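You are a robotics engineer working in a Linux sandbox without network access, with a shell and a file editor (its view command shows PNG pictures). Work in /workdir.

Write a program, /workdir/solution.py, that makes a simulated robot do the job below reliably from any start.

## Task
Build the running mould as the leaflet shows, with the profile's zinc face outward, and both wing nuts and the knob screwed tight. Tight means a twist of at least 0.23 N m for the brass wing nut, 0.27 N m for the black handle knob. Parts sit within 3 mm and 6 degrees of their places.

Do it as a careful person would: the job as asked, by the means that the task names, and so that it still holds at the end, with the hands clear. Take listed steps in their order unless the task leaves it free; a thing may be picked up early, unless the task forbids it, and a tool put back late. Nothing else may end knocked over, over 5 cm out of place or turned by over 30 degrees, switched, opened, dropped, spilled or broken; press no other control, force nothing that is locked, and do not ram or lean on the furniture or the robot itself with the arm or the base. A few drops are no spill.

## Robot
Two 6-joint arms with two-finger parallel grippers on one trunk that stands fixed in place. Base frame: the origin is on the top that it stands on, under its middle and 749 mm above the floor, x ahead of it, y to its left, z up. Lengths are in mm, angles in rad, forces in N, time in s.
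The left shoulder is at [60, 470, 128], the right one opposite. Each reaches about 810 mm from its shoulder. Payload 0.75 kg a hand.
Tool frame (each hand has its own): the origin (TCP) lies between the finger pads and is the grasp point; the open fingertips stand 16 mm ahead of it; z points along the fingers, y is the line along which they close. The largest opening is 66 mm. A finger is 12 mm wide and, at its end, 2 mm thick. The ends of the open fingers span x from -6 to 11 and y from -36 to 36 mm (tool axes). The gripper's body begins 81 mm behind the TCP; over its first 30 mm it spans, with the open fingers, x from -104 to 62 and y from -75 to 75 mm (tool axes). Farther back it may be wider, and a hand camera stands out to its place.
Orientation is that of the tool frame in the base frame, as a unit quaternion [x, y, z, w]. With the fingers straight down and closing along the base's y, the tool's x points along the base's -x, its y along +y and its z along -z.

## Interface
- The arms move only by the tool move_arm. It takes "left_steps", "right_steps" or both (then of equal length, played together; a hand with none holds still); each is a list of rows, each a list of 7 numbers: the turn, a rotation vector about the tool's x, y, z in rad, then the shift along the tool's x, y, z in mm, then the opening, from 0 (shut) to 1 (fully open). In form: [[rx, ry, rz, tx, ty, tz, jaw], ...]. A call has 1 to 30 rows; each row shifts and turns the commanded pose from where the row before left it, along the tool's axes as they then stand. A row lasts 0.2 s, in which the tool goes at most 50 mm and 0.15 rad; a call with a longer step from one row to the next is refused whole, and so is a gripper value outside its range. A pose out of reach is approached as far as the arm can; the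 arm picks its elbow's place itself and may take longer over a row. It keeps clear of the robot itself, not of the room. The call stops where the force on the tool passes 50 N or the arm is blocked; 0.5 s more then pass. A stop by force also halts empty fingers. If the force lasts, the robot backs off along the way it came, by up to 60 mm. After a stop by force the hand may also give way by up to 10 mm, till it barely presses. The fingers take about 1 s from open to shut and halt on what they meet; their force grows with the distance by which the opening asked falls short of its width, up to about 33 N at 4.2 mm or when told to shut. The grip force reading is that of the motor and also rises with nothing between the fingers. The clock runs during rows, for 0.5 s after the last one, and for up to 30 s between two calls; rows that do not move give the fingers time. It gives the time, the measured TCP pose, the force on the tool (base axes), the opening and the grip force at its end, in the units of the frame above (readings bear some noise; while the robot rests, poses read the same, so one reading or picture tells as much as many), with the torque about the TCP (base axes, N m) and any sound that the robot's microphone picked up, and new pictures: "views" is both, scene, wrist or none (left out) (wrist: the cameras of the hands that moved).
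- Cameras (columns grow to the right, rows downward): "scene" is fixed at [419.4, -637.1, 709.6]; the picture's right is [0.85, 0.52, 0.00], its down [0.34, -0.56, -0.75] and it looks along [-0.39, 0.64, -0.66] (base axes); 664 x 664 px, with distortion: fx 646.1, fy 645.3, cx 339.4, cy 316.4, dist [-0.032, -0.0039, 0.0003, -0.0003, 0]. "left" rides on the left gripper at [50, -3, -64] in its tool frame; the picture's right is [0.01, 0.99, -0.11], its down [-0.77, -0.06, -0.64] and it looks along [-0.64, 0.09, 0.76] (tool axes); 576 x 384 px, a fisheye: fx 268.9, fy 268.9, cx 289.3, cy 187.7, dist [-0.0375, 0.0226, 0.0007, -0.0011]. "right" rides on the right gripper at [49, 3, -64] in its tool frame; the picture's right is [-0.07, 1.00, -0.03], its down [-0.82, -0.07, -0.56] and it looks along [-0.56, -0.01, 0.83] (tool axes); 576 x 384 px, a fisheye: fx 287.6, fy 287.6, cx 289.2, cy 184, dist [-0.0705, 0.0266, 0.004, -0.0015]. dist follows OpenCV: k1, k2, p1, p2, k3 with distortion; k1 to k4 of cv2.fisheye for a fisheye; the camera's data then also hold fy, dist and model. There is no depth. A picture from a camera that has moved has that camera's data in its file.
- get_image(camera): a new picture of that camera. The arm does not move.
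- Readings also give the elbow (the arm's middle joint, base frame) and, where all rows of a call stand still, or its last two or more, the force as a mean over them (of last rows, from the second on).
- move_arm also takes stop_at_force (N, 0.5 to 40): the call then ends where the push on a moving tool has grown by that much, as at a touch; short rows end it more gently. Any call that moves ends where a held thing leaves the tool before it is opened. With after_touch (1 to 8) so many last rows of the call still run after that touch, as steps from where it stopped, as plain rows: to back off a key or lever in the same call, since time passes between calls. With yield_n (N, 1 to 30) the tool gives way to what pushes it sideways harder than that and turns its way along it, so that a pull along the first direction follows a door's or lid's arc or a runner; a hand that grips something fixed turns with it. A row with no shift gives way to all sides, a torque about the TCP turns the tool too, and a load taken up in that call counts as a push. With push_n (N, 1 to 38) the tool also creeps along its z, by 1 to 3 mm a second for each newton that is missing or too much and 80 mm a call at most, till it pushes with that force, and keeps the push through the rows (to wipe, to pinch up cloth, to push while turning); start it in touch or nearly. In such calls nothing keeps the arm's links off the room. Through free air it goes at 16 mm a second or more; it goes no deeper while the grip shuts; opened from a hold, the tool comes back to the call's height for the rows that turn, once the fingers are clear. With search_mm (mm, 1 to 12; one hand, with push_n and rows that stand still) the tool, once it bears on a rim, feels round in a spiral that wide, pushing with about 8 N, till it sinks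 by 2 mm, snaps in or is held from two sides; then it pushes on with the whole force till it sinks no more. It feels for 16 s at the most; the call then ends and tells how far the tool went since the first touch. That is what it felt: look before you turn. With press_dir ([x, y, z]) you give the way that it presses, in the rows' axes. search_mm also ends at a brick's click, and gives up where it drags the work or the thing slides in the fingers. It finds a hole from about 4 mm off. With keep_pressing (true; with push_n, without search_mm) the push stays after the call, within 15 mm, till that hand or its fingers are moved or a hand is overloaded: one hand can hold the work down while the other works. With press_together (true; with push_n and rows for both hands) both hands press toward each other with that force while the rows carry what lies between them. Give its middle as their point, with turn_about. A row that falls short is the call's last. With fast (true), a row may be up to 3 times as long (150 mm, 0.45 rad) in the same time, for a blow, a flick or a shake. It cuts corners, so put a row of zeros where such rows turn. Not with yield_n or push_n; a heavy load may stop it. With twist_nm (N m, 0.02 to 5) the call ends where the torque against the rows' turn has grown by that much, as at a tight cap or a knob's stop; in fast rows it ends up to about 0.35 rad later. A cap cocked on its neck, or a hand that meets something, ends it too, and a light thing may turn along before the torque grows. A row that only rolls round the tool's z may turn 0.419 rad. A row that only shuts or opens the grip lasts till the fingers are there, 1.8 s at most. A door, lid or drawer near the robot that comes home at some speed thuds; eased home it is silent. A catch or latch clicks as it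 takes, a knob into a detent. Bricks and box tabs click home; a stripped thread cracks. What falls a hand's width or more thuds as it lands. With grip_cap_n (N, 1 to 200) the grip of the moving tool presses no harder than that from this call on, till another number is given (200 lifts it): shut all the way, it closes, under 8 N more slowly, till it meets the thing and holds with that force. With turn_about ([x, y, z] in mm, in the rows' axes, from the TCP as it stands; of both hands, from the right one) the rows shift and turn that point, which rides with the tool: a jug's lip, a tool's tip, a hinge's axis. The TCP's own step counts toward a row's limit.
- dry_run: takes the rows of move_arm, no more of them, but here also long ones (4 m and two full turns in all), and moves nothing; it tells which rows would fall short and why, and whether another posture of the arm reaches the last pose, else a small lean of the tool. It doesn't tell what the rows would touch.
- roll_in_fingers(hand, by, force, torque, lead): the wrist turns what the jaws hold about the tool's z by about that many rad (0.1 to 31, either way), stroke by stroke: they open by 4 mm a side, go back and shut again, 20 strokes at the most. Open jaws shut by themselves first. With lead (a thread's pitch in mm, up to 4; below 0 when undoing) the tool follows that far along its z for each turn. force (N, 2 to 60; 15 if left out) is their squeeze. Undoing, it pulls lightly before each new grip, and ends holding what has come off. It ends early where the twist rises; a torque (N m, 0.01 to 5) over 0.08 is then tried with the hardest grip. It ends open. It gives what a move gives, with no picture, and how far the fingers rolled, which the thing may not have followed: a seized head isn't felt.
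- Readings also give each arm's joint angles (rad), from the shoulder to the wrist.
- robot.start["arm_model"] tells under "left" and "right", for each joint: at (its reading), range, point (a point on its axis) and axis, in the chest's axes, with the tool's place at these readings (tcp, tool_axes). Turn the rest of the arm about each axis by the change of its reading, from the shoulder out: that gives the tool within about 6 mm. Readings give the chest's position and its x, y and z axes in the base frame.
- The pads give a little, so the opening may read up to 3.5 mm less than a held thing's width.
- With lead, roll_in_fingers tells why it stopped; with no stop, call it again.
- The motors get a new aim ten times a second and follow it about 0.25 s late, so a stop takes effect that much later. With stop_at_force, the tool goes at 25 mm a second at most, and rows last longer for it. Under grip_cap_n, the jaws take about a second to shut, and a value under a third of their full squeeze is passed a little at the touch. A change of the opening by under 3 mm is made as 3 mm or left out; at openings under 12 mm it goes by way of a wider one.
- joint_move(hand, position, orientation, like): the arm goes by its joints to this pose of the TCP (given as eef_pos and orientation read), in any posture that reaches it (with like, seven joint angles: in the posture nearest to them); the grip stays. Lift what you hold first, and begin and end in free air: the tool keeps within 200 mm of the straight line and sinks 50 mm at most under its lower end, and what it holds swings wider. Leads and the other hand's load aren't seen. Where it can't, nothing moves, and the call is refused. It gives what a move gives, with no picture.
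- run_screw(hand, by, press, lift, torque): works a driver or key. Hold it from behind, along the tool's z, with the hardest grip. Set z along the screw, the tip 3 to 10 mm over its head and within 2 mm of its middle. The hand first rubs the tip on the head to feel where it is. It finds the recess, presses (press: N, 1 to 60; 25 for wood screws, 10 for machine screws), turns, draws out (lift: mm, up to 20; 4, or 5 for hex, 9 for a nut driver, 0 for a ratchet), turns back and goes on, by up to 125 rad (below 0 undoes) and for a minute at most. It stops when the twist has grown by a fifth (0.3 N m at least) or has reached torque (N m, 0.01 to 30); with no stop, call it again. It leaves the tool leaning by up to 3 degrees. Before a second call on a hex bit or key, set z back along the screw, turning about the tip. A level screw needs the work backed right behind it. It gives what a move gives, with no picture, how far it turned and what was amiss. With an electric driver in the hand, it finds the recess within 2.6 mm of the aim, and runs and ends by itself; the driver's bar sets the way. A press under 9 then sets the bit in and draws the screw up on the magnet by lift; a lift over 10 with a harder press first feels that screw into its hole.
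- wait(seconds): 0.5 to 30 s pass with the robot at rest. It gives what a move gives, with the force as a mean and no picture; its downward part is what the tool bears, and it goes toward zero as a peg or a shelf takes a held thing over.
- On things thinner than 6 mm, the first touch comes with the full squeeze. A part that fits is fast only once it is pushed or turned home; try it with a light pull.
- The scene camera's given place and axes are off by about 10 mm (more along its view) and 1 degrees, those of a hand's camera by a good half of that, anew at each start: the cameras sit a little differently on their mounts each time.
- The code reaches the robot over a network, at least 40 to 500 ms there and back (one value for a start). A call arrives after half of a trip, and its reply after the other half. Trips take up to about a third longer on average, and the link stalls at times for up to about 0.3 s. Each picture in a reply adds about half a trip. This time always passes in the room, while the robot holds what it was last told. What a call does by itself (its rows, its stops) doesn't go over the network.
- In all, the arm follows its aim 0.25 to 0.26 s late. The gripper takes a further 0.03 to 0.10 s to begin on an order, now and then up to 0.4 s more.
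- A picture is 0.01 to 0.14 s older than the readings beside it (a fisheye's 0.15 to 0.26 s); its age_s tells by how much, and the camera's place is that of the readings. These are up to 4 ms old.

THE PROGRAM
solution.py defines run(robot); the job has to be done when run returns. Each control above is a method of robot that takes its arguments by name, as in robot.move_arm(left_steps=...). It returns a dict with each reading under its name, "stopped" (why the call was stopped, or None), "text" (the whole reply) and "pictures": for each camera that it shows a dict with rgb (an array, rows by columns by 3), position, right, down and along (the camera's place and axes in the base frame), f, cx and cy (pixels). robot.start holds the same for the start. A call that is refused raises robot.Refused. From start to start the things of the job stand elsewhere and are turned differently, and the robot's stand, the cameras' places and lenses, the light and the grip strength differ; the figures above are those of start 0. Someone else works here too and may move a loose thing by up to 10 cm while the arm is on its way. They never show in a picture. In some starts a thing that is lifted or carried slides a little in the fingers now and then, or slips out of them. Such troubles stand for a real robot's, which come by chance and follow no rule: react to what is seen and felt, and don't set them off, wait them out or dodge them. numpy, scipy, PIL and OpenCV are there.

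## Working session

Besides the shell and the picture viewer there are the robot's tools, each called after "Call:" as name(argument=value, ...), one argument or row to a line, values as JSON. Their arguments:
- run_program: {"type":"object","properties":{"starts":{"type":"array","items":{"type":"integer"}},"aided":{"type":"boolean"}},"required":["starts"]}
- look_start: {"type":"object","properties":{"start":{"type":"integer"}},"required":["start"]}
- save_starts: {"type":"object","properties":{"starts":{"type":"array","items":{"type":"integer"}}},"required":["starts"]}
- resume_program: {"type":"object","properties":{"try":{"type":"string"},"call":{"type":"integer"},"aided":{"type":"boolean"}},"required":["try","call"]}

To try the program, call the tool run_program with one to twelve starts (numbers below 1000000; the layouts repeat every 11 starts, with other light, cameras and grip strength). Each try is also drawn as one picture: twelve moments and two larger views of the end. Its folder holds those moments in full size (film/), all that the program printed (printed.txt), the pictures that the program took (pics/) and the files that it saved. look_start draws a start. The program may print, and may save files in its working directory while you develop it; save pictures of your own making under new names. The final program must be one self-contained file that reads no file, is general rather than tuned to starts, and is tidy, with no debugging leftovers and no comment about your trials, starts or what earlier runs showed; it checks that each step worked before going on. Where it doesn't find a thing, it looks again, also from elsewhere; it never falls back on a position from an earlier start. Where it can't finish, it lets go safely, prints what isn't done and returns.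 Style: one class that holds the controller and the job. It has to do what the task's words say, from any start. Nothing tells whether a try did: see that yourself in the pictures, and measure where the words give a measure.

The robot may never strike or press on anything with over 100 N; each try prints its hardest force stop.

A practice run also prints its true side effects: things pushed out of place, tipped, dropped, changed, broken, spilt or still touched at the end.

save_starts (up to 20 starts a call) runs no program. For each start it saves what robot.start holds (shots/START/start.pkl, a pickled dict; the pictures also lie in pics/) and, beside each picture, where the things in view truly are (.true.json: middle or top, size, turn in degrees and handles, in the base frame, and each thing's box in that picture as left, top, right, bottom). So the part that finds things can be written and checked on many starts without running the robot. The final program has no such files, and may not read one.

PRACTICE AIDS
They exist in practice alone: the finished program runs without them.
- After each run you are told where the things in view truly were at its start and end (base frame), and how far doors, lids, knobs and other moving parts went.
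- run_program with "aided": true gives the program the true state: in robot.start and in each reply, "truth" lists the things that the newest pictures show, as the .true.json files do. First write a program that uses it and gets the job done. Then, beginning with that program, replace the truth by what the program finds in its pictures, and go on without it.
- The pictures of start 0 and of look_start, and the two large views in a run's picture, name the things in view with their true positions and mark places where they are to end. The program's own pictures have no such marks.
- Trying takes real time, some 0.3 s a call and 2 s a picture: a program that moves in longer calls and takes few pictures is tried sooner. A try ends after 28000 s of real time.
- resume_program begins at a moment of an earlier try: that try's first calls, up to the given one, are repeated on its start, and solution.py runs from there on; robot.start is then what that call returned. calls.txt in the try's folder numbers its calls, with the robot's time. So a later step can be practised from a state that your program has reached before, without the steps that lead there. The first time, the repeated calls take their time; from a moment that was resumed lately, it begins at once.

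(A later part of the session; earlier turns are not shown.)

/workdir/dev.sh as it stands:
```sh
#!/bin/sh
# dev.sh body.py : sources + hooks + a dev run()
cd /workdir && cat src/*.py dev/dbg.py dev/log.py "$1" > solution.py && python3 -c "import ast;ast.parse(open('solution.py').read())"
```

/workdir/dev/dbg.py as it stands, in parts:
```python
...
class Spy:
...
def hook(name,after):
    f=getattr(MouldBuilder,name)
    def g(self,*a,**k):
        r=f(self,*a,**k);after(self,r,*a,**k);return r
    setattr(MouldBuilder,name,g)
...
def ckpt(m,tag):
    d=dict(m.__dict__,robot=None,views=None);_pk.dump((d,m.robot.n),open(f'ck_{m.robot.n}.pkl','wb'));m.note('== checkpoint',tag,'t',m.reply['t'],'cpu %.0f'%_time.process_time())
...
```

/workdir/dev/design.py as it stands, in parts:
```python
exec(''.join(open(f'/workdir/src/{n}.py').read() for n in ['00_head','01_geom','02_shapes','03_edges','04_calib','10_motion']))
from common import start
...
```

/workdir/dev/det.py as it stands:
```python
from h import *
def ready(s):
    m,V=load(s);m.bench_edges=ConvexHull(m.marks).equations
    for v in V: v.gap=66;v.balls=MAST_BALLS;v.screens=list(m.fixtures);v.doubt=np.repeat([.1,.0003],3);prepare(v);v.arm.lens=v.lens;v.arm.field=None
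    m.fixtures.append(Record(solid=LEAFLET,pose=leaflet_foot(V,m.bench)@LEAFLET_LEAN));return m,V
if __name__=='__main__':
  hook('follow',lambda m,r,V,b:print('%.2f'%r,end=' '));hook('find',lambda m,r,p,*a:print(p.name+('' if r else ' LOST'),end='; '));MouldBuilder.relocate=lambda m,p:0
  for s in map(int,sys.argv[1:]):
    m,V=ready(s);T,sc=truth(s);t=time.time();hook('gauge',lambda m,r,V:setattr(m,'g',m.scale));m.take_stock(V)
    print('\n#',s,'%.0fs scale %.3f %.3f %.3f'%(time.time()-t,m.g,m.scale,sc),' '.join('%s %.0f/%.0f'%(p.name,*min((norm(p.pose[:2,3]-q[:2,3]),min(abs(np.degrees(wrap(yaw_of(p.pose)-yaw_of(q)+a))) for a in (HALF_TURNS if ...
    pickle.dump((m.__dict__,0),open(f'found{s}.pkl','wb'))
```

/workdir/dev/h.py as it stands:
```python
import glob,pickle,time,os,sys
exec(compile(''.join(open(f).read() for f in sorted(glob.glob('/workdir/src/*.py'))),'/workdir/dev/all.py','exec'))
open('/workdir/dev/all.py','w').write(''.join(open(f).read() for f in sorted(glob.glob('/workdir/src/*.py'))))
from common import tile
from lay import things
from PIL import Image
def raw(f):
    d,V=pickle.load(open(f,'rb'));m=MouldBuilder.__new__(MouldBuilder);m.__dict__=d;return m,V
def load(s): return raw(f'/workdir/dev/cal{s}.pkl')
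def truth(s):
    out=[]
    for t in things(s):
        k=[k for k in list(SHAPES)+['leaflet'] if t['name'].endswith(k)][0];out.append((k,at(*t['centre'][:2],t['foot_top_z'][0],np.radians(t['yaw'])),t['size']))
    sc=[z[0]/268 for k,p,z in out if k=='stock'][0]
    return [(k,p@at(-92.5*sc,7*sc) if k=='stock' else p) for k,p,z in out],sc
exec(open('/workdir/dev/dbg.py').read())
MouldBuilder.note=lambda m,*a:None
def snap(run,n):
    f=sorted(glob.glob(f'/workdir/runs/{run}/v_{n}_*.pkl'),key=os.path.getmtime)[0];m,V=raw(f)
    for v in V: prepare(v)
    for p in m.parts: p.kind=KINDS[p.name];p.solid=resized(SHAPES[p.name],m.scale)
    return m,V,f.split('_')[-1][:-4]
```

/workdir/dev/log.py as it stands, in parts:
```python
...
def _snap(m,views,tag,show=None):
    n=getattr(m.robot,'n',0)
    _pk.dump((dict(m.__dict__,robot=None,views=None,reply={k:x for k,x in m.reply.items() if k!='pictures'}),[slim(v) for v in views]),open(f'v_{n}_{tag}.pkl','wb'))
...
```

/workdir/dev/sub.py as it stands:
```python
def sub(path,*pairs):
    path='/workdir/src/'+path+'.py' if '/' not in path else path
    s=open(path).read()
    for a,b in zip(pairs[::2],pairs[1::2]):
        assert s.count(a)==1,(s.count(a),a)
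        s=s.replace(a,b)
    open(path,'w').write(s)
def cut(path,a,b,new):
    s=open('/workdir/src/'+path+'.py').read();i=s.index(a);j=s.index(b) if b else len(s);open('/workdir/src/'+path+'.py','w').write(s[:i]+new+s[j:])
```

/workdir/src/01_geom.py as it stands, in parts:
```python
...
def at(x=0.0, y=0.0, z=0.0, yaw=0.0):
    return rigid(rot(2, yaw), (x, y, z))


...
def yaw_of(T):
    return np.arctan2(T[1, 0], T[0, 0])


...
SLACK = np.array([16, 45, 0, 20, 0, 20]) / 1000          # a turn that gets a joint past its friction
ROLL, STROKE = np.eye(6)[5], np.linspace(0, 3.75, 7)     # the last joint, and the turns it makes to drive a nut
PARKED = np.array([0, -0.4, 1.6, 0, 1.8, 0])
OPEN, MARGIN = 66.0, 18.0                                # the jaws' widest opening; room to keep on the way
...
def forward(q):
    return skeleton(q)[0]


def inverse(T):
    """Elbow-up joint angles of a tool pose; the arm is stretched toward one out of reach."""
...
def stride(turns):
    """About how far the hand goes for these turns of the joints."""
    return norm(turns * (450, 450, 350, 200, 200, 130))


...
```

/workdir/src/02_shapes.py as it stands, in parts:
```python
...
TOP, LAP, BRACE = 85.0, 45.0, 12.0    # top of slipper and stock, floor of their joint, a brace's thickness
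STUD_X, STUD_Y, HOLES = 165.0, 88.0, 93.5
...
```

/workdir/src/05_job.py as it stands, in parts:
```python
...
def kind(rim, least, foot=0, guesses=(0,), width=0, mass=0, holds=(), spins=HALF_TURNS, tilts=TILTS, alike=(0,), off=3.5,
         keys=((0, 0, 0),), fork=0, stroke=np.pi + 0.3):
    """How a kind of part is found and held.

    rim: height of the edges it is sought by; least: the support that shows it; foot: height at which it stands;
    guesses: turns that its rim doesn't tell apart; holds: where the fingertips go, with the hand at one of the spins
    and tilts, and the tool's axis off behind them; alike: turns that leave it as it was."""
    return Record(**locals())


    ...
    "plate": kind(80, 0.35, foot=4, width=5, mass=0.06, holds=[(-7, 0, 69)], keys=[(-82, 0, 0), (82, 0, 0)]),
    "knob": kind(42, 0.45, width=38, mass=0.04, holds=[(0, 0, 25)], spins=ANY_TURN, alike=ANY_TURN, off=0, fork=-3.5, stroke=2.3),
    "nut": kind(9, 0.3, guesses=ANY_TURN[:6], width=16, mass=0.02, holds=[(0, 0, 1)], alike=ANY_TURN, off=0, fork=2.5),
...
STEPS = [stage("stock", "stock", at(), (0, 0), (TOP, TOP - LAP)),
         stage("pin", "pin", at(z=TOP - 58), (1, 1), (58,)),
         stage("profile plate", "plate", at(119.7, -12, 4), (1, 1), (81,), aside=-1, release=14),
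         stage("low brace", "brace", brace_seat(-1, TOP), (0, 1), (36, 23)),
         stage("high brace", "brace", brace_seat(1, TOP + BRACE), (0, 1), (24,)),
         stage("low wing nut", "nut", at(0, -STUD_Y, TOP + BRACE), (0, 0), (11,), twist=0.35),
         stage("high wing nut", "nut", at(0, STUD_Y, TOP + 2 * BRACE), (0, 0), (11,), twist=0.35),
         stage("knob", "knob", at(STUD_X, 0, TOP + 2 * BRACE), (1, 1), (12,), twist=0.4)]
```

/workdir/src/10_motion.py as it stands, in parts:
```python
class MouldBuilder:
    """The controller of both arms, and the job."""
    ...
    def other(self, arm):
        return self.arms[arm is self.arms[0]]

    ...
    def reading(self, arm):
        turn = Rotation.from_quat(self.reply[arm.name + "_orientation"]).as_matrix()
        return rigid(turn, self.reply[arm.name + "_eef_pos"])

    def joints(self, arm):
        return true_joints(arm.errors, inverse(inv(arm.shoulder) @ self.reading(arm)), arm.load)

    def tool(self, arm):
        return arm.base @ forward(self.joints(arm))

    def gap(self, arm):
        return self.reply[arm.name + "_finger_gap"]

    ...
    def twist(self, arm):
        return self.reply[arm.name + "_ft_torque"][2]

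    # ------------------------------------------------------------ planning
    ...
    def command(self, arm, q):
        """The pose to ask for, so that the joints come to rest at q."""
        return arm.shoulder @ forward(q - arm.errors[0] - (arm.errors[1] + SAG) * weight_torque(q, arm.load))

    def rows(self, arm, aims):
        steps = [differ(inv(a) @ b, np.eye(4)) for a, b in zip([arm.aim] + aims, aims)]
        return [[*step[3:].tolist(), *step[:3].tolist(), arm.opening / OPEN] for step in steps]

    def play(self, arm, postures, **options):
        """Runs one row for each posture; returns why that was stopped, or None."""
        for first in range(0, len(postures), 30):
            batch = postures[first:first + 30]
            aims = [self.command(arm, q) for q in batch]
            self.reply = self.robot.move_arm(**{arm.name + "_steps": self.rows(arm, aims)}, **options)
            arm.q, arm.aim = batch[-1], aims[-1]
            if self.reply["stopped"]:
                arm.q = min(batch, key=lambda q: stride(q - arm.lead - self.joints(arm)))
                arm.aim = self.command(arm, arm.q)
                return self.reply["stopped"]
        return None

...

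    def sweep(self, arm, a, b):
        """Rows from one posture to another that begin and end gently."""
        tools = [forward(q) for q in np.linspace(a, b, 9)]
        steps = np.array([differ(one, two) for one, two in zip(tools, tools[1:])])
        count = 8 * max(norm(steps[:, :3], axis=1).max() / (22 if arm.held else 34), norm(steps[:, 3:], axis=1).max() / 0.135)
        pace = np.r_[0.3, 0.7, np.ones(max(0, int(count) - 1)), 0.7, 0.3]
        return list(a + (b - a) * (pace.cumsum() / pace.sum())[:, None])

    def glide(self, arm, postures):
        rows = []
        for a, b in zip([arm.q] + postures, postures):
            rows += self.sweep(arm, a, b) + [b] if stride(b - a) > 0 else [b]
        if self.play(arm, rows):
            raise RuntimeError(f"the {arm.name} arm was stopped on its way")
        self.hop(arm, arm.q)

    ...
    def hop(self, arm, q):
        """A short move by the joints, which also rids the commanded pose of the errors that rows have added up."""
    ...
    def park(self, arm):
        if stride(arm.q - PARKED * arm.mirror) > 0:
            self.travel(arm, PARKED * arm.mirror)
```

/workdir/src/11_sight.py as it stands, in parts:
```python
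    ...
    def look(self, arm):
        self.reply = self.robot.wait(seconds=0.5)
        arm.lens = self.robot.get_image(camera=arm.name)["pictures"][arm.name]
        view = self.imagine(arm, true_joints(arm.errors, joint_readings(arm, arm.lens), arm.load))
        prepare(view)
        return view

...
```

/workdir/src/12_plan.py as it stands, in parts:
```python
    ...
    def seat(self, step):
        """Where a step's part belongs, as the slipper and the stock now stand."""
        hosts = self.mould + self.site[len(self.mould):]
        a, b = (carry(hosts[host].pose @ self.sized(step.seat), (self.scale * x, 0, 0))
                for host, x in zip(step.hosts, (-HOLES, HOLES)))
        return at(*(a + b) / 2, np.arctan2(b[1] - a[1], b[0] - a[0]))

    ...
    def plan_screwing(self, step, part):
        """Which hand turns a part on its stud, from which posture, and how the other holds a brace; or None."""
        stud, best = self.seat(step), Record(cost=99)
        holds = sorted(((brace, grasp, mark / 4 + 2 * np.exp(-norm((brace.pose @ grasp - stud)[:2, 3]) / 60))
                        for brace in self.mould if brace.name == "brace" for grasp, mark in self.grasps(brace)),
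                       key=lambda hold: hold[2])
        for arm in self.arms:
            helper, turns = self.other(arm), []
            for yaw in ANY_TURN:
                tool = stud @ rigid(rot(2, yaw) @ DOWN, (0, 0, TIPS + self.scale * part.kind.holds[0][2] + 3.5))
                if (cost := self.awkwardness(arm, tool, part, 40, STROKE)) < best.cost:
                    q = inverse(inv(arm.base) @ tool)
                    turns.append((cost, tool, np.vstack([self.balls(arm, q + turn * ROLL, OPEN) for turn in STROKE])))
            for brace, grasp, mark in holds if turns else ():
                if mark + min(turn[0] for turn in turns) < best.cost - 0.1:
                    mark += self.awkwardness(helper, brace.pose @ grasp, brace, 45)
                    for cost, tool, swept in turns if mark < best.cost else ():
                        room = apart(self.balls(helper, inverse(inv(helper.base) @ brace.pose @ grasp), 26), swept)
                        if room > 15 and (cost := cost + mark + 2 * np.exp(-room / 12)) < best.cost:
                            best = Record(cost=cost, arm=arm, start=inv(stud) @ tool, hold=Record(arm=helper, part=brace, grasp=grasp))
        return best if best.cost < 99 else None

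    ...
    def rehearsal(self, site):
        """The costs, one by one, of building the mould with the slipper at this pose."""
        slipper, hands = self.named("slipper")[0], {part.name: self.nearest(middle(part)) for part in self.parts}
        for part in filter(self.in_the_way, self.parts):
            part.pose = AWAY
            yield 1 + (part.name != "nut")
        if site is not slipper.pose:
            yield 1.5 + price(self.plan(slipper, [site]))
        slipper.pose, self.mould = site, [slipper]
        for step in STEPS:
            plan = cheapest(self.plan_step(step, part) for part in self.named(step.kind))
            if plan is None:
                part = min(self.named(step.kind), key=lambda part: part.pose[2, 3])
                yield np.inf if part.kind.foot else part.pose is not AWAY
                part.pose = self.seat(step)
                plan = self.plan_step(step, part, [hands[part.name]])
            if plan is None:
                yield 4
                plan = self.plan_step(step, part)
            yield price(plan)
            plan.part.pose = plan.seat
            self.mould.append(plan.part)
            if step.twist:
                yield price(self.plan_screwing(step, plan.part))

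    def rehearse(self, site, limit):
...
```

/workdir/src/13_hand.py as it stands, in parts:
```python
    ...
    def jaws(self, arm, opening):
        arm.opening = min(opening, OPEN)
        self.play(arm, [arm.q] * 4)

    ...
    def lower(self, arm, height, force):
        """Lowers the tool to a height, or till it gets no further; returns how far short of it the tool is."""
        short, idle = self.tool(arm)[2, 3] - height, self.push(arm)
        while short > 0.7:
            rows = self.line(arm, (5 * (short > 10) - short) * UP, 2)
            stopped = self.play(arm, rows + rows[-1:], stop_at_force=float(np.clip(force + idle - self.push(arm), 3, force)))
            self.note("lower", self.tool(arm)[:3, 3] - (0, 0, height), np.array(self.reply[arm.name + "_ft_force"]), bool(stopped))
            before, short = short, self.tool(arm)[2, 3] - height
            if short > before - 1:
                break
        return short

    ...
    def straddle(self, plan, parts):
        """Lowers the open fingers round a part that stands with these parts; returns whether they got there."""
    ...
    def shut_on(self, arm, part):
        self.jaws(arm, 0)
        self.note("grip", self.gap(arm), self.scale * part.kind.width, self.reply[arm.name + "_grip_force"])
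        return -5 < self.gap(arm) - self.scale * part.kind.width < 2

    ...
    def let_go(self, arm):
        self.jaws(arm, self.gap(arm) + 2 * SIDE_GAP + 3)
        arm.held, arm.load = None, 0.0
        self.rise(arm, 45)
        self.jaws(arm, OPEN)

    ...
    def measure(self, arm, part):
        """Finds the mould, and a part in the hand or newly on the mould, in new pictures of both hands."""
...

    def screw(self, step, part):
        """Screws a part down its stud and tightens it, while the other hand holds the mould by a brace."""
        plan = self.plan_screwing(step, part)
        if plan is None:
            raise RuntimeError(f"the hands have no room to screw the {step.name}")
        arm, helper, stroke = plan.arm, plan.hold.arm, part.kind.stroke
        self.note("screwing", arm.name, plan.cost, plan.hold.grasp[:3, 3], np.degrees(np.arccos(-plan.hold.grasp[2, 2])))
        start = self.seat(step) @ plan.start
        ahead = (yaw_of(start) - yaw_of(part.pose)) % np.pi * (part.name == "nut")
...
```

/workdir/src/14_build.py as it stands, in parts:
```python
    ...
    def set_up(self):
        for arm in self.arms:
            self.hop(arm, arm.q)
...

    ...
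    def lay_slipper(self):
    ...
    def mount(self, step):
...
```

```bash
cd /workdir/dev && cp -r ../src ../src_ctx4 && python3 - <<'E'
from sub import *
sub('10_motion','''        return self.reply[arm.name + "_ft_torque"][2]
''','''        return -self.reading(arm)[:3, 2] @ self.reply[arm.name + "_ft_torque"]
''')
cut('10_motion','    def play(','    def sweep(','''    def send(self, arm, rows, **options):
        self.reply = self.robot.move_arm(**{arm.name + "_steps": rows}, **options)
        return self.reply["stopped"]

    def hindered(self, arm):
        """Whether the last call was stopped, other than by the empty fingers coming free of a part."""
        stopped = self.reply["stopped"]
        return bool(stopped and (arm.held or "left the tool" not in stopped))

    def play(self, arm, postures, **options):
        """Runs one row for each posture; returns whether the arm got through."""
        while postures:
            aims = [self.command(arm, q) for q in postures[:30]]
            last = len(aims) - 1
            if self.send(arm, self.rows(arm, aims), **options):
                last = np.argmin([stride(q - arm.lead - self.joints(arm)) for q in postures[:30]])
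            arm.q, arm.aim, postures = postures[last], aims[last], postures[last + 1:]
            if self.hindered(arm):
                return False
        return True

    def roll(self, arm, goal, pace, **options):
        """Turns the last joint to an angle; returns whether it got there."""
        for attempt in range(3):
            angle = float(goal - arm.q[5])
            count = min(30, int(abs(angle) / pace) + 1)
            stopped = self.send(arm, [[0, 0, angle / count, 0, 0, 0, arm.opening / OPEN]] * count, **options)
            if stopped:
                angle = self.joints(arm)[5] - arm.q[5]
            arm.q, arm.aim = arm.q + angle * ROLL, arm.aim @ at(yaw=angle)
            if not stopped or self.hindered(arm):
                break
        return not stopped

''')
sub('10_motion','        if self.play(arm, rows):\n','        if not self.play(arm, rows):\n')
sub('13_hand','stopped = self.play(arm, rows + rows','free = self.play(arm, rows + rows','bool(stopped))\n            before','not free)\n            before')
cut('13_hand','    def screw(',None,'''    def tighten(self, arm, idle, twist):
        """Turns on with the hardest grip, a little at a time; returns whether the part bore well over this twist."""
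        self.jaws(arm, 0)
        borne = [0]
        while len(borne) < 25 and max(borne) < 2 * twist:
            self.roll(arm, arm.q[5] + 0.012, 0.02)
            borne.append(self.twist(arm) - idle)
        self.note("tight", self.gap(arm), float(idle), np.array(borne) * 10, self.tool(self.other(arm))[:3, 3])
        return max(borne) > 1.35 * twist

    def run_down(self, arm, part, start, twist):
        """Turns a part stroke by stroke, each from the same posture, till it is tight; returns whether it is."""
        self.jaws(arm, OPEN - 10)
        self.roll(arm, arm.q[5] + 0.1, 0.05)
        idle, stops = [self.twist(arm)], 0
        while len(idle) < 30 and stops < 4:
            self.jaws(arm, self.scale * part.kind.width + part.kind.fork)
            if self.roll(arm, start[5] + STROKE, 0.12, twist_nm=0.2):
                self.note("stroke", self.tool(arm)[:3, 3] - (arm.base @ forward(start))[:3, 3], self.gap(arm), self.twist(arm), np.array(self.reply[arm.name + "_ft_force"]), self.tool(self.other(arm))[:3, 3], self.reply["t"])
                idle.append(self.twist(arm))
                self.jaws(arm, OPEN - 10)
                self.roll(arm, start[5], 0.39)
                arm.q = arm.q + 0.5 * (start - self.joints(arm)) * (1 - ROLL)
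            elif self.tighten(arm, np.median(idle), twist):
                return True
            else:
                stops += 1
        return False

    def screw(self, step, part):
        """Screws a part down its stud while the other hand holds the mould by a brace; returns whether it is tight."""
        plan = self.plan_screwing(step, part)
        if plan is None:
            raise RuntimeError(f"the hands have no room to screw the {step.name}")
        arm, helper = plan.arm, plan.hold.arm
        self.note("screwing", arm.name, plan.cost, plan.hold.grasp[:3, 3], np.degrees(np.arccos(-plan.hold.grasp[2, 2])))
        start = self.seat(step) @ plan.start
        ahead = (yaw_of(start) - yaw_of(part.pose)) % np.pi * (part.name == "nut")
        fork = Record(arm=arm, part=part, grasp=inv(part.pose) @ start @ at(yaw=ahead))
        self.park(arm)
        if not (self.straddle(plan.hold, self.mould + [part]) and self.shut_on(helper, plan.hold.part)
                and self.straddle(fork, self.mould + [part])):
            raise RuntimeError(f"the hands don't get to the {step.name}")
        self.hop(arm, arm.q - arm.lead)
        tight = self.run_down(arm, part, inverse(inv(arm.base) @ self.seat(step) @ plan.start), step.twist)
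        part.pose = at(*self.seat(step)[:3, 3], yaw_of(self.tool(arm)) + 0.5)
        self.jaws(arm, OPEN - 20)
        self.let_go(arm)
        self.let_go(helper)
        self.measure(arm, part)
        return tight

''')
sub('01_geom','ROLL, STROKE = np.eye(6)[5], np.linspace(0, 3.75, 7)     # the last joint, and the turns it makes to drive a nut','ROLL, STROKE = np.eye(6)[5], np.pi + 0.3                 # the last joint, and the turn it makes to drive a nut')
sub('12_plan','stud, best = self.seat(step), Record(cost=99)','stud, best, stroke = self.seat(step), Record(cost=99), np.linspace(0, STROKE + 0.3, 7)','40, STROKE))','40, stroke))','for turn in STROKE]','for turn in stroke]')
sub('05_job',', fork=0, stroke=np.pi + 0.3):',', fork=0):','fork=-3.5, stroke=2.3','fork=-5.5','at(0, -STUD_Y, TOP + BRACE), (0, 0), (11,), twist=0.35','at(0, -STUD_Y, TOP + BRACE), (0, 0), (11,), twist=0.23','twist=0.35','twist=0.23','twist=0.4)','twist=0.27)')
sub('14_build','''        if step.twist:
            self.screw(step, plan.part)
''','''        if step.twist and not self.screw(step, plan.part):
            raise RuntimeError(f"the {step.name} doesn't get tight")
''')
E
cat >> log.py <<'E'
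_seen={}
def _truth(m,r,arm):
    for t in getattr(m.robot,'truth',None) or []:
        v=np.array(t['centre']+[t['tilt']]);L=_seen.setdefault(t['name'].split()[-1],[])
        if not any(abs(v-w).max()<4 for w in L[-(2 if t['name'][-3:] in('nut','ace') else 1)*2:]):
            L.append(v);m.note('TRUE',t['name'].split()[-1],t['centre'],'yaw',t['yaw'],'tilt',t['tilt'])
hook('look',_truth)
E
cat > r1.py <<'E'
def run(robot):
    m=MouldBuilder(Spy(robot))
    try:
        m.set_up();m.lay_slipper()
        for st in STEPS: m.mount(st)
        for a in m.arms: m.park(a)
        print('done')
    except Exception:
        import traceback;t=traceback.format_exc();print(t.splitlines()[-1]);open('err.txt','w').write(t)
        ckpt(m,'failed')
        for a in m.arms: m.note('gap',m.gap(a));_snap(m,[m.look(a)],'fail')
    import resource;m.note('rss',resource.getrusage(0).ru_maxrss//1024)
E
/usr/bin/time -v python3 det.py 3 2>&1 | grep -E "^#|Maximum res|Error|error"; cd .. && ./dev.sh dev/r1.py && grep -n "stroke\b\|STROKE" src/*.py | cut -c1-120
```

```text
src/01_geom.py:95:ROLL, STROKE = np.eye(6)[5], np.pi + 0.3                 # the last joint, and the turn it makes to dr
src/12_plan.py:69:        stud, best, stroke = self.seat(step), Record(cost=99), np.linspace(0, STROKE + 0.3, 7)
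src/12_plan.py:77:                if (cost := self.awkwardness(arm, tool, part, 40, stroke)) < best.cost:
src/12_plan.py:79:                    turns.append((cost, tool, np.vstack([self.balls(arm, q + turn * ROLL, OPEN) for tu
src/13_hand.py:222:        """Turns a part stroke by stroke, each from the same posture, till it is tight; returns wheth
src/13_hand.py:228:            if self.roll(arm, start[5] + STROKE, 0.12, twist_nm=0.2):
src/13_hand.py:229:                self.note("stroke", self.tool(arm)[:3, 3] - (arm.base @ forward(start))[:3, 3], self.
```

```bash
cd /workdir/dev && python3 - <<'E'
import resource,sys,runpy
sys.argv=['det.py','3']
runpy.run_path('det.py',run_name='__main__')
print(resource.getrusage(0).ru_maxrss//1024,'MB')
E
```

```text
1.01 brace; 1.10 brace; 0.86 0.58 slipper; 0.83 0.34 stock; 0.61 0.27 0.23 0.21 0.28 0.06 block; 0.97 pin; 0.12 0.21 0.32 0.67 plate; 0.87 knob; 0.21 0.31 0.45 0.58 0.47 0.26 nut; 0.21 0.32 0.44 0.38 0.24 0.17 nut; 
# 3 28s scale 0.980 0.980 0.981 brace 3/1 brace 4/0 slipper 4/0 stock 3/0 block 3/0 pin 4/0 plate 4/0 knob 3/0 nut 3/0 nut 4/0
345 MB
```

Call:
run_program(
  starts=[11,12,13,14,15,16,17,18,19,20,21],
  aided=true,
)

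```text
start 11: the program ran to its end; ended at 1112 s after 953 calls; force stops 0; side effects: none; picture: runs/026_start11/film.png
truly, at the start (base frame, mm): slotted beech slipper middle [87.0, -123.0, 54.0], turned 97.0 degrees; notched pine stock middle [-130.0, 235.0, 54.0], turned 95.0 degrees; zinc profile plate middle [94.0, 183.0, 51.0], turned -91.0 degrees; red-headed locking pin middle [92.0, 68.0, 34.0], turned 139.0 degrees; dark wooden brace middle [77.0, -234.0, -3.0], turned -155.0 degrees; dark wooden brace middle [-25.0, -332.0, -3.0], turned -179.0 degrees; brass wing nut middle [145.0, 43.0, 1.0], turned 103.0 degrees; brass wing nut middle [235.0, 116.0, 1.0], turned 95.0 degrees; black handle knob middle [168.0, 293.0, 20.0], turned 81.0 degrees; slotted wooden block middle [93.0, 168.0, 3.0], turned 89.0 degrees
truly, at the end (base frame, mm): slotted beech slipper middle [182.0, -72.0, 54.0], turned 99.0 degrees; notched pine stock middle [175.0, 25.0, 54.0], turned 99.0 degrees; zinc profile plate middle [176.0, 55.0, 51.0], turned 99.0 degrees; red-headed locking pin middle [182.0, -72.0, 58.0], turned -123.0 degrees; dark wooden brace middle [213.0, 21.0, 86.0], turned 127.0 degrees; dark wooden brace middle [-25.0, -332.0, -3.0], turned -179.0 degrees; brass wing nut middle [256.0, 36.0, 1.0], turned 81.0 degrees; brass wing nut middle [235.0, 116.0, 1.0], turned 95.0 degrees; black handle knob middle [168.0, 293.0, 20.0], turned 81.0 degrees; leaflet middle [-267.0, -163.0, 119.0], turned 90.0 degrees
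RuntimeError: the high brace can't be picked up

start 12: the program ran to its end; ended at 2173 s after 1295 calls; force stops 0; side effects: none; picture: runs/026_start12/film.png
truly, at the start (base frame, mm): slotted beech slipper middle [15.0, -126.0, 52.0], turned 92.0 degrees; notched pine stock middle [-11.0, 195.0, 53.0], turned 84.0 degrees; zinc profile plate middle [118.0, 172.0, 49.0], turned -91.0 degrees; red-headed locking pin middle [116.0, 65.0, 34.0], turned -92.0 degrees; dark wooden brace middle [31.0, -229.0, 0.0], turned 169.0 degrees; dark wooden brace middle [-10.0, -311.0, 0.0], turned -164.0 degrees; brass wing nut middle [188.0, -3.0, 3.0], turned 103.0 degrees; brass wing nut middle [236.0, 223.0, 3.0], turned 90.0 degrees; black handle knob middle [183.0, 315.0, 21.0], turned 42.0 degrees; slotted wooden block middle [118.0, 157.0, 6.0], turned 89.0 degrees
truly, at the end (base frame, mm): slotted beech slipper middle [184.0, -25.0, 52.0], turned 67.0 degrees; notched pine stock middle [225.0, 55.0, 53.0], turned 67.0 degrees; zinc profile plate middle [240.0, 77.0, 49.0], turned 67.0 degrees; red-headed locking pin middle [184.0, -25.0, 56.0], turned 6.0 degrees; dark wooden brace middle [254.0, 31.0, 82.0], turned -85.0 degrees; dark wooden brace middle [176.0, 65.0, 94.0], turned -141.0 degrees; brass wing nut middle [262.0, -58.0, 97.0], turned -66.0 degrees; brass wing nut middle [106.0, 9.0, 109.0], turned -55.0 degrees; black handle knob middle [247.0, 122.0, 126.0], turned -120.0 degrees
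done

start 13: the program ran to its end; ended at 265 s after 168 calls; force stops 0; side effects: none; picture: runs/026_start13/film.png
truly, at the start (base frame, mm): slotted beech slipper middle [142.0, 180.0, 58.0], turned -88.0 degrees; notched pine stock middle [241.0, -266.0, 58.0], turned -127.0 degrees; zinc profile plate middle [138.0, -150.0, 55.0], turned 86.0 degrees; red-headed locking pin middle [146.0, -40.0, 39.0], turned -16.0 degrees; dark wooden brace middle [167.0, 275.0, 3.0], turned -5.0 degrees; dark wooden brace middle [198.0, 329.0, 3.0], turned -11.0 degrees; brass wing nut middle [53.0, -82.0, 7.0], turned -100.0 degrees; brass wing nut middle [-18.0, -173.0, 7.0], turned -55.0 degrees; black handle knob middle [9.0, -292.0, 25.0], turned -83.0 degrees; leaflet middle [482.0, -18.0, 125.0], turned -98.0 degrees; slotted wooden block middle [139.0, -135.0, 10.0], turned -94.0 degrees
truly, at the end (base frame, mm): slotted beech slipper middle [200.0, 60.0, 58.0], turned -70.0 degrees; notched pine stock middle [241.0, -266.0, 58.0], turned -127.0 degrees; zinc profile plate middle [138.0, -150.0, 55.0], turned 86.0 degrees; red-headed locking pin middle [146.0, -40.0, 39.0], turned -16.0 degrees; dark wooden brace middle [167.0, 275.0, 3.0], turned -5.0 degrees; dark wooden brace middle [198.0, 329.0, 3.0], turned -11.0 degrees; brass wing nut middle [53.0, -82.0, 7.0], turned -100.0 degrees; brass wing nut middle [-18.0, -173.0, 7.0], turned -55.0 degrees; black handle knob middle [9.0, -292.0, 25.0], turned -83.0 degrees
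Refused: row 1 steps farther than a row can; nothing moved

start 14: the program ran to its end; ended at 2209 s after 1222 calls; force stops 0; side effects: none; picture: runs/026_start14/film.png
truly, at the start (base frame, mm): slotted beech slipper middle [112.0, -106.0, 56.0], turned 81.0 degrees; notched pine stock middle [-120.0, 204.0, 57.0], turned 87.0 degrees; zinc profile plate middle [109.0, 236.0, 53.0], turned -84.0 degrees; red-headed locking pin middle [120.0, 129.0, 38.0], turned -104.0 degrees; dark wooden brace middle [136.0, -224.0, 3.0], turned -180.0 degrees; dark wooden brace middle [173.0, -287.0, 3.0], turned -169.0 degrees; brass wing nut middle [193.0, 87.0, 7.0], turned 86.0 degrees; brass wing nut middle [234.0, 170.0, 7.0], turned 65.0 degrees; black handle knob middle [173.0, 357.0, 25.0], turned 136.0 degrees; slotted wooden block middle [110.0, 222.0, 9.0], turned 96.0 degrees
truly, at the end (base frame, mm): slotted beech slipper middle [241.0, -31.0, 56.0], turned 147.0 degrees; notched pine stock middle [170.0, 25.0, 57.0], turned 146.0 degrees; zinc profile plate middle [149.0, 44.0, 53.0], turned 146.0 degrees; red-headed locking pin middle [241.0, -31.0, 60.0], turned 42.0 degrees; dark wooden brace middle [196.0, 50.0, 87.0], turned -6.0 degrees; dark wooden brace middle [150.0, -23.0, 99.0], turned -61.0 degrees; brass wing nut middle [194.0, -103.0, 114.0], turned 18.0 degrees; brass wing nut middle [288.0, 42.0, 102.0], turned 153.0 degrees; black handle knob middle [106.0, 59.0, 131.0], turned -144.0 degrees; slotted wooden block middle [111.0, 233.0, 9.0], turned 94.0 degrees
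done

start 15: the program ran to its end; ended at 1840 s after 1081 calls; force stops 0; side effects: none; picture: runs/026_start15/film.png
truly, at the start (base frame, mm): slotted beech slipper middle [168.0, 153.0, 54.0], turned -107.0 degrees; notched pine stock middle [142.0, -214.0, 54.0], turned 107.0 degrees; zinc profile plate middle [224.0, -156.0, 51.0], turned -68.0 degrees; red-headed locking pin middle [262.0, -252.0, 36.0], turned 147.0 degrees; dark wooden brace middle [158.0, 271.0, 3.0], turned 12.0 degrees; dark wooden brace middle [149.0, 342.0, 3.0], turned 11.0 degrees; brass wing nut middle [10.0, -106.0, 6.0], turned -115.0 degrees; brass wing nut middle [-3.0, -208.0, 6.0], turned -81.0 degrees; black handle knob middle [38.0, -285.0, 23.0], turned -61.0 degrees; leaflet middle [453.0, 197.0, 128.0], turned -98.0 degrees; slotted wooden block middle [229.0, -169.0, 9.0], turned 112.0 degrees
truly, at the end (base frame, mm): slotted beech slipper middle [219.0, 38.0, 54.0], turned -52.0 degrees; notched pine stock middle [265.0, -35.0, 54.0], turned -53.0 degrees; zinc profile plate middle [277.0, -59.0, 51.0], turned -53.0 degrees; red-headed locking pin middle [219.0, 39.0, 58.0], turned -143.0 degrees; dark wooden brace middle [232.0, -49.0, 83.0], turned -24.0 degrees; dark wooden brace middle [297.0, 2.0, 94.0], turned 99.0 degrees; brass wing nut middle [284.0, 89.0, 109.0], turned -36.0 degrees; brass wing nut middle [153.0, -13.0, 98.0], turned -133.0 degrees; black handle knob middle [312.0, -86.0, 126.0], turned -123.0 degrees; leaflet middle [453.0, 197.0, 128.0], turned -98.0 degrees; slotted wooden block middle [223.0, -177.0, 9.0], turned 110.0 degrees
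done

start 16: the program ran to its end; ended at 655 s after 432 calls; force stops 0; side effects: none; picture: runs/026_start16/film.png
truly, at the start (base frame, mm): slotted beech slipper middle [97.0, -110.0, 52.0], turned 81.0 degrees; notched pine stock middle [-41.0, 232.0, 52.0], turned 113.0 degrees; zinc profile plate middle [54.0, 195.0, 49.0], turned -80.0 degrees; red-headed locking pin middle [71.0, 94.0, 34.0], turned -55.0 degrees; dark wooden brace middle [145.0, -205.0, 1.0], turned -174.0 degrees; dark wooden brace middle [-42.0, -332.0, 1.0], turned 166.0 degrees; brass wing nut middle [90.0, 45.0, 5.0], turned 44.0 degrees; brass wing nut middle [254.0, 150.0, 5.0], turned 95.0 degrees; black handle knob middle [115.0, 212.0, 21.0], turned 73.0 degrees; slotted wooden block middle [57.0, 181.0, 7.0], turned 100.0 degrees
truly, at the end (base frame, mm): slotted beech slipper middle [201.0, 78.0, 52.0], turned -131.0 degrees; notched pine stock middle [139.0, 19.0, 52.0], turned -131.0 degrees; zinc profile plate middle [118.0, 2.0, 49.0], turned -131.0 degrees; red-headed locking pin middle [201.0, 79.0, 55.0], turned 173.0 degrees; dark wooden brace middle [145.0, -205.0, 1.0], turned -174.0 degrees; dark wooden brace middle [-42.0, -332.0, 1.0], turned 166.0 degrees; brass wing nut middle [90.0, 45.0, 5.0], turned 44.0 degrees; brass wing nut middle [254.0, 150.0, 5.0], turned 95.0 degrees; black handle knob middle [115.0, 212.0, 21.0], turned 73.0 degrees; slotted wooden block middle [56.0, 190.0, 7.0], turned 99.0 degrees; leaflet middle [-234.0, 42.0, 139.0], turned 89.0 degrees
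RuntimeError: the plate isn't where it was

start 17: the program ran to its end; ended at 1114 s after 970 calls; force stops 0; side effects: none; picture: runs/026_start17/film.png
truly, at the start (base frame, mm): slotted beech slipper middle [53.0, -131.0, 57.0], turned 110.0 degrees; notched pine stock middle [-66.0, 218.0, 57.0], turned 115.0 degrees; zinc profile plate middle [81.0, 233.0, 54.0], turned -98.0 degrees; dark wooden brace middle [51.0, -254.0, 1.0], turned -179.0 degrees; dark wooden brace middle [-3.0, -334.0, 1.0], turned -179.0 degrees; brass wing nut middle [214.0, 46.0, 5.0], turned 91.0 degrees; brass wing nut middle [192.0, 183.0, 5.0], turned 71.0 degrees; black handle knob middle [239.0, 321.0, 23.0], turned 120.0 degrees; slotted wooden block middle [79.0, 218.0, 7.0], turned 82.0 degrees
truly, at the end (base frame, mm): slotted beech slipper middle [155.0, -107.0, 57.0], turned 100.0 degrees; notched pine stock middle [147.0, -12.0, 57.0], turned 100.0 degrees; zinc profile plate middle [147.0, 18.0, 54.0], turned 100.0 degrees; red-headed locking pin middle [155.0, -108.0, 61.0], turned -81.0 degrees; dark wooden brace middle [185.0, -14.0, 89.0], turned 127.0 degrees; dark wooden brace middle [-3.0, -334.0, 1.0], turned -179.0 degrees; brass wing nut middle [214.0, 46.0, 5.0], turned 91.0 degrees; brass wing nut middle [192.0, 183.0, 5.0], turned 71.0 degrees; black handle knob middle [239.0, 321.0, 23.0], turned 120.0 degrees
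RuntimeError: the high brace can't be picked up

start 18: the program ran to its end; ended at 1646 s after 1345 calls; force stops 0; side effects: horse slipper is still touched; horse brace1 is still touched; picture: runs/026_start18/film.png
truly, at the start (base frame, mm): slotted beech slipper middle [55.0, -169.0, 55.0], turned 79.0 degrees; notched pine stock middle [-29.0, 215.0, 55.0], turned 115.0 degrees; zinc profile plate middle [97.0, 247.0, 52.0], turned -86.0 degrees; red-headed locking pin middle [105.0, 137.0, 36.0], turned 16.0 degrees; dark wooden brace middle [173.0, -238.0, 1.0], turned -178.0 degrees; dark wooden brace middle [42.0, -347.0, 1.0], turned -170.0 degrees; brass wing nut middle [208.0, 123.0, 4.0], turned 100.0 degrees; brass wing nut middle [244.0, 166.0, 4.0], turned 130.0 degrees; black handle knob middle [187.0, 300.0, 22.0], turned 95.0 degrees; slotted wooden block middle [98.0, 232.0, 7.0], turned 94.0 degrees
truly, at the end (base frame, mm): slotted beech slipper middle [229.0, -29.0, 55.0], turned 150.0 degrees; notched pine stock middle [152.0, 24.0, 55.0], turned 150.0 degrees; zinc profile plate middle [131.0, 43.0, 52.0], turned 150.0 degrees; red-headed locking pin middle [229.0, -29.0, 59.0], turned -106.0 degrees; dark wooden brace middle [179.0, 52.0, 86.0], turned -2.0 degrees; dark wooden brace middle [135.0, -25.0, 98.0], turned -59.0 degrees; brass wing nut middle [185.0, -105.0, 114.0], turned -46.0 degrees; brass wing nut middle [273.0, 48.0, 101.0], turned 9.0 degrees; black handle knob middle [86.0, 55.0, 137.0], turned -115.0 degrees; slotted wooden block middle [97.0, 240.0, 7.0], turned 94.0 degrees; leaflet middle [-193.0, -16.0, 124.0], turned 92.0 degrees
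RuntimeError: the hands don't get to the knob

start 19: the program ran to its end; ended at 1611 s after 1079 calls; force stops 0; side effects: horse knob is still touched; picture: runs/026_start19/film.png
truly, at the start (base frame, mm): slotted beech slipper middle [99.0, -156.0, 54.0], turned 94.0 degrees; notched pine stock middle [-124.0, 128.0, 55.0], turned 93.0 degrees; zinc profile plate middle [58.0, 217.0, 52.0], turned -66.0 degrees; red-headed locking pin middle [101.0, 120.0, 36.0], turned 1.0 degrees; dark wooden brace middle [95.0, -257.0, 2.0], turned -178.0 degrees; dark wooden brace middle [89.0, -332.0, 2.0], turned 179.0 degrees; brass wing nut middle [154.0, 80.0, 6.0], turned 99.0 degrees; brass wing nut middle [205.0, 173.0, 6.0], turned 72.0 degrees; black handle knob middle [72.0, 337.0, 23.0], turned 68.0 degrees; slotted wooden block middle [64.0, 204.0, 8.0], turned 114.0 degrees
truly, at the end (base frame, mm): slotted beech slipper middle [184.0, -73.0, 54.0], turned 69.0 degrees; notched pine stock middle [221.0, 8.0, 55.0], turned 70.0 degrees; zinc profile plate middle [235.0, 32.0, 52.0], turned 70.0 degrees; red-headed locking pin middle [184.0, -73.0, 58.0], turned -140.0 degrees; dark wooden brace middle [251.0, -13.0, 84.0], turned 98.0 degrees; dark wooden brace middle [172.0, 17.0, 96.0], turned 42.0 degrees; brass wing nut middle [104.0, -43.0, 111.0], turned 57.0 degrees; brass wing nut middle [263.0, -103.0, 99.0], turned 96.0 degrees; black handle knob middle [238.0, 78.0, 148.0], turned 136.0 degrees; slotted wooden block middle [65.0, 212.0, 8.0], turned 114.0 degrees
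RuntimeError: the knob doesn't go in

start 20: the program ran to its end; ended at 372 s after 213 calls; force stops 0; side effects: horse stock is still touched; picture: runs/026_start20/film.png
truly, at the start (base frame, mm): slotted beech slipper middle [38.0, -144.0, 58.0], turned 103.0 degrees; notched pine stock middle [-65.0, 192.0, 59.0], turned 94.0 degrees; zinc profile plate middle [52.0, 234.0, 55.0], turned -110.0 degrees; red-headed locking pin middle [15.0, 132.0, 40.0], turned -169.0 degrees; dark wooden brace middle [94.0, -247.0, 5.0], turned -168.0 degrees; dark wooden brace middle [104.0, -304.0, 5.0], turned -177.0 degrees; brass wing nut middle [185.0, 125.0, 8.0], turned 75.0 degrees; brass wing nut middle [207.0, 219.0, 8.0], turned 127.0 degrees; black handle knob middle [161.0, 377.0, 26.0], turned 91.0 degrees
truly, at the end (base frame, mm): slotted beech slipper middle [183.0, 28.0, 58.0], turned -131.0 degrees; notched pine stock middle [-62.0, 195.0, 93.0], turned 94.0 degrees; zinc profile plate middle [52.0, 234.0, 55.0], turned -110.0 degrees; red-headed locking pin middle [15.0, 132.0, 40.0], turned -169.0 degrees; dark wooden brace middle [94.0, -247.0, 5.0], turned -168.0 degrees; dark wooden brace middle [104.0, -304.0, 5.0], turned -177.0 degrees; brass wing nut middle [185.0, 125.0, 8.0], turned 75.0 degrees; brass wing nut middle [207.0, 219.0, 8.0], turned 127.0 degrees; black handle knob middle [161.0, 377.0, 26.0], turned 91.0 degrees; slotted wooden block middle [47.0, 220.0, 11.0], turned 70.0 degrees; leaflet middle [-252.0, -120.0, 142.0], turned 87.0 degrees
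RuntimeError: the left arm finds no free way

start 21: the program did not end by itself; ended at 178 s after 92 calls; force stops 0; side effects: none; picture: runs/026_start21/film.png
truly, at the start (base frame, mm): slotted beech slipper middle [190.0, 134.0, 59.0], turned -88.0 degrees; notched pine stock middle [210.0, -280.0, 60.0], turned -71.0 degrees; zinc profile plate middle [299.0, -130.0, 56.0], turned 96.0 degrees; red-headed locking pin middle [287.0, -21.0, 41.0], turned -84.0 degrees; dark wooden brace middle [75.0, 245.0, 6.0], turned 11.0 degrees; dark wooden brace middle [234.0, 351.0, 6.0], turned 15.0 degrees; brass wing nut middle [106.0, -183.0, 9.0], turned -116.0 degrees; brass wing nut middle [67.0, -98.0, 9.0], turned -103.0 degrees; black handle knob middle [113.0, -295.0, 27.0], turned -41.0 degrees; leaflet middle [445.0, 41.0, 129.0], turned -78.0 degrees; slotted wooden block middle [298.0, -115.0, 12.0], turned -84.0 degrees
truly, at the end (base frame, mm): slotted beech slipper middle [190.0, 134.0, 59.0], turned -88.0 degrees; notched pine stock middle [210.0, -280.0, 60.0], turned -71.0 degrees; zinc profile plate middle [299.0, -130.0, 56.0], turned 96.0 degrees; red-headed locking pin middle [287.0, -21.0, 41.0], turned -84.0 degrees; dark wooden brace middle [75.0, 245.0, 6.0], turned 11.0 degrees; dark wooden brace middle [234.0, 351.0, 6.0], turned 15.0 degrees; brass wing nut middle [106.0, -183.0, 9.0], turned -116.0 degrees; brass wing nut middle [67.0, -98.0, 9.0], turned -103.0 degrees; black handle knob middle [113.0, -295.0, 27.0], turned -41.0 degrees
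```

```bash
cd /workdir
awk 'NR%4==1' /tmp/mem.log | head -40 | tr '\n' ';'; echo; for s in 11 12 13 14 15 16 17 18 19 20 21; do echo "== $s"; grep -E "checkpoint (set_up|slipper)|rss|site|scale" runs/026_start$s/log.txt | tr '\n' ';'; echo; done; cat runs/026_start21/printed.txt; cat runs/026_start13/err.txt | tail -20
```

```text
01:53:42 320 0.42;01:57:42 3725 6.87;02:01:43 3902 6.93;02:05:43 3021 1.78;02:09:43 2033 0.50;02:13:43 2026 0.18;02:17:43 2024 0.13;02:21:43 2025 0.01;02:25:43 1370 0.13;02:29:43 1384 0.01;02:33:43 1348 0.02;02:37:43 1041 0.01;02:41:43 384 0.55;02:45:44 341 0.06;02:49:44 312 0.00;02:53:44 301 0.03;02:57:44 303 0.00;03:01:44 301 0.00;03:05:44 299 0.00;03:09:44 297 0.02;03:13:44 356 0.18;
== 11
  92 scale 1.05;  92 == checkpoint set_up t 148.80 cpu 40;  205 site [185.0 -75.0 -8.8 100.0];  271 == checkpoint slipper t 334.50 cpu 80;  953 rss 493;
== 12
  92 scale 0.97;  92 == checkpoint set_up t 138.30 cpu 42;  145 site [185.0 -30.0 -5.5 70.0];  210 == checkpoint slipper t 303.80 cpu 77;  1295 rss 493;
== 13
  92 scale 1.01;  92 == checkpoint set_up t 140.40 cpu 43;  125 site [200.0 60.0 -1.3 -70.0];  161 == checkpoint slipper t 254.60 cpu 78;  168 rss 453;
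== 14
  92 scale 0.98;  92 == checkpoint set_up t 159.90 cpu 44;  160 site [245.0 -30.0 -2.5 150.0];  193 == checkpoint slipper t 287.50 cpu 71;  1222 rss 491;
== 15
  92 scale 0.94;  92 == checkpoint set_up t 139.60 cpu 41;  176 site [215.0 30.0 -2.0 -50.0];  210 == checkpoint slipper t 269.80 cpu 89;  1081 rss 534;
== 16
  92 scale 0.93;  92 == checkpoint set_up t 145.40 cpu 41;  145 site [200.0 75.0 -4.1 -130.0];  179 == checkpoint slipper t 285.00 cpu 88;  432 rss 470;
== 17
  92 scale 1.03;  92 == checkpoint set_up t 154.30 cpu 40;  190 site [155.0 -105.0 -4.9 100.0];  225 == checkpoint slipper t 292.10 cpu 91;  970 rss 492;
== 18
  92 scale 1.00;  92 == checkpoint set_up t 135.30 cpu 46;  132 site [230.0 -30.0 -5.4 150.0];  169 == checkpoint slipper t 264.20 cpu 103;  1345 rss 491;
== 19
  92 scale 0.96;  92 == checkpoint set_up t 142.50 cpu 40;  256 site [185.0 -75.0 -3.7 70.0];  289 == checkpoint slipper t 281.60 cpu 83;  1079 rss 491;
== 20
  92 scale 0.99;  92 == checkpoint set_up t 167.10 cpu 44;  153 site [185.0 30.0 -0.9 -130.0];  186 == checkpoint slipper t 319.80 cpu 79;  213 rss 496;
== 21

    self.glide(arm, route)
    ~~~~~~~~~~^^^^^^^^^^^^
  File "solution.py", line 929, in glide
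    if not self.play(arm, rows):
           ~~~~~~~~~^^^^^^^^^^^
  File "solution.py", line 897, in play
    if self.send(arm, self.rows(arm, aims), **options):
       ~~~~~~~~~^^^^^^^^^^^^^^^^^^^^^^^^^^^^^^^^^^^^^^
  File "solution.py", line 884, in send
    self.reply = self.robot.move_arm(**{arm.name + "_steps": rows}, **options)
                 ~~~~~~~~~~~~~~~~~~~^^^^^^^^^^^^^^^^^^^^^^^^^^^^^^^^^^^^^^^^^^
  File "solution.py", line 1695, in f
    try: r=getattr(s.r,k)(**a)
           ~~~~~~~~~~~~~~^^^^^
           ~~~~~~~~~~~~^^
Refused: row 1 steps farther than a row can; nothing moved
```

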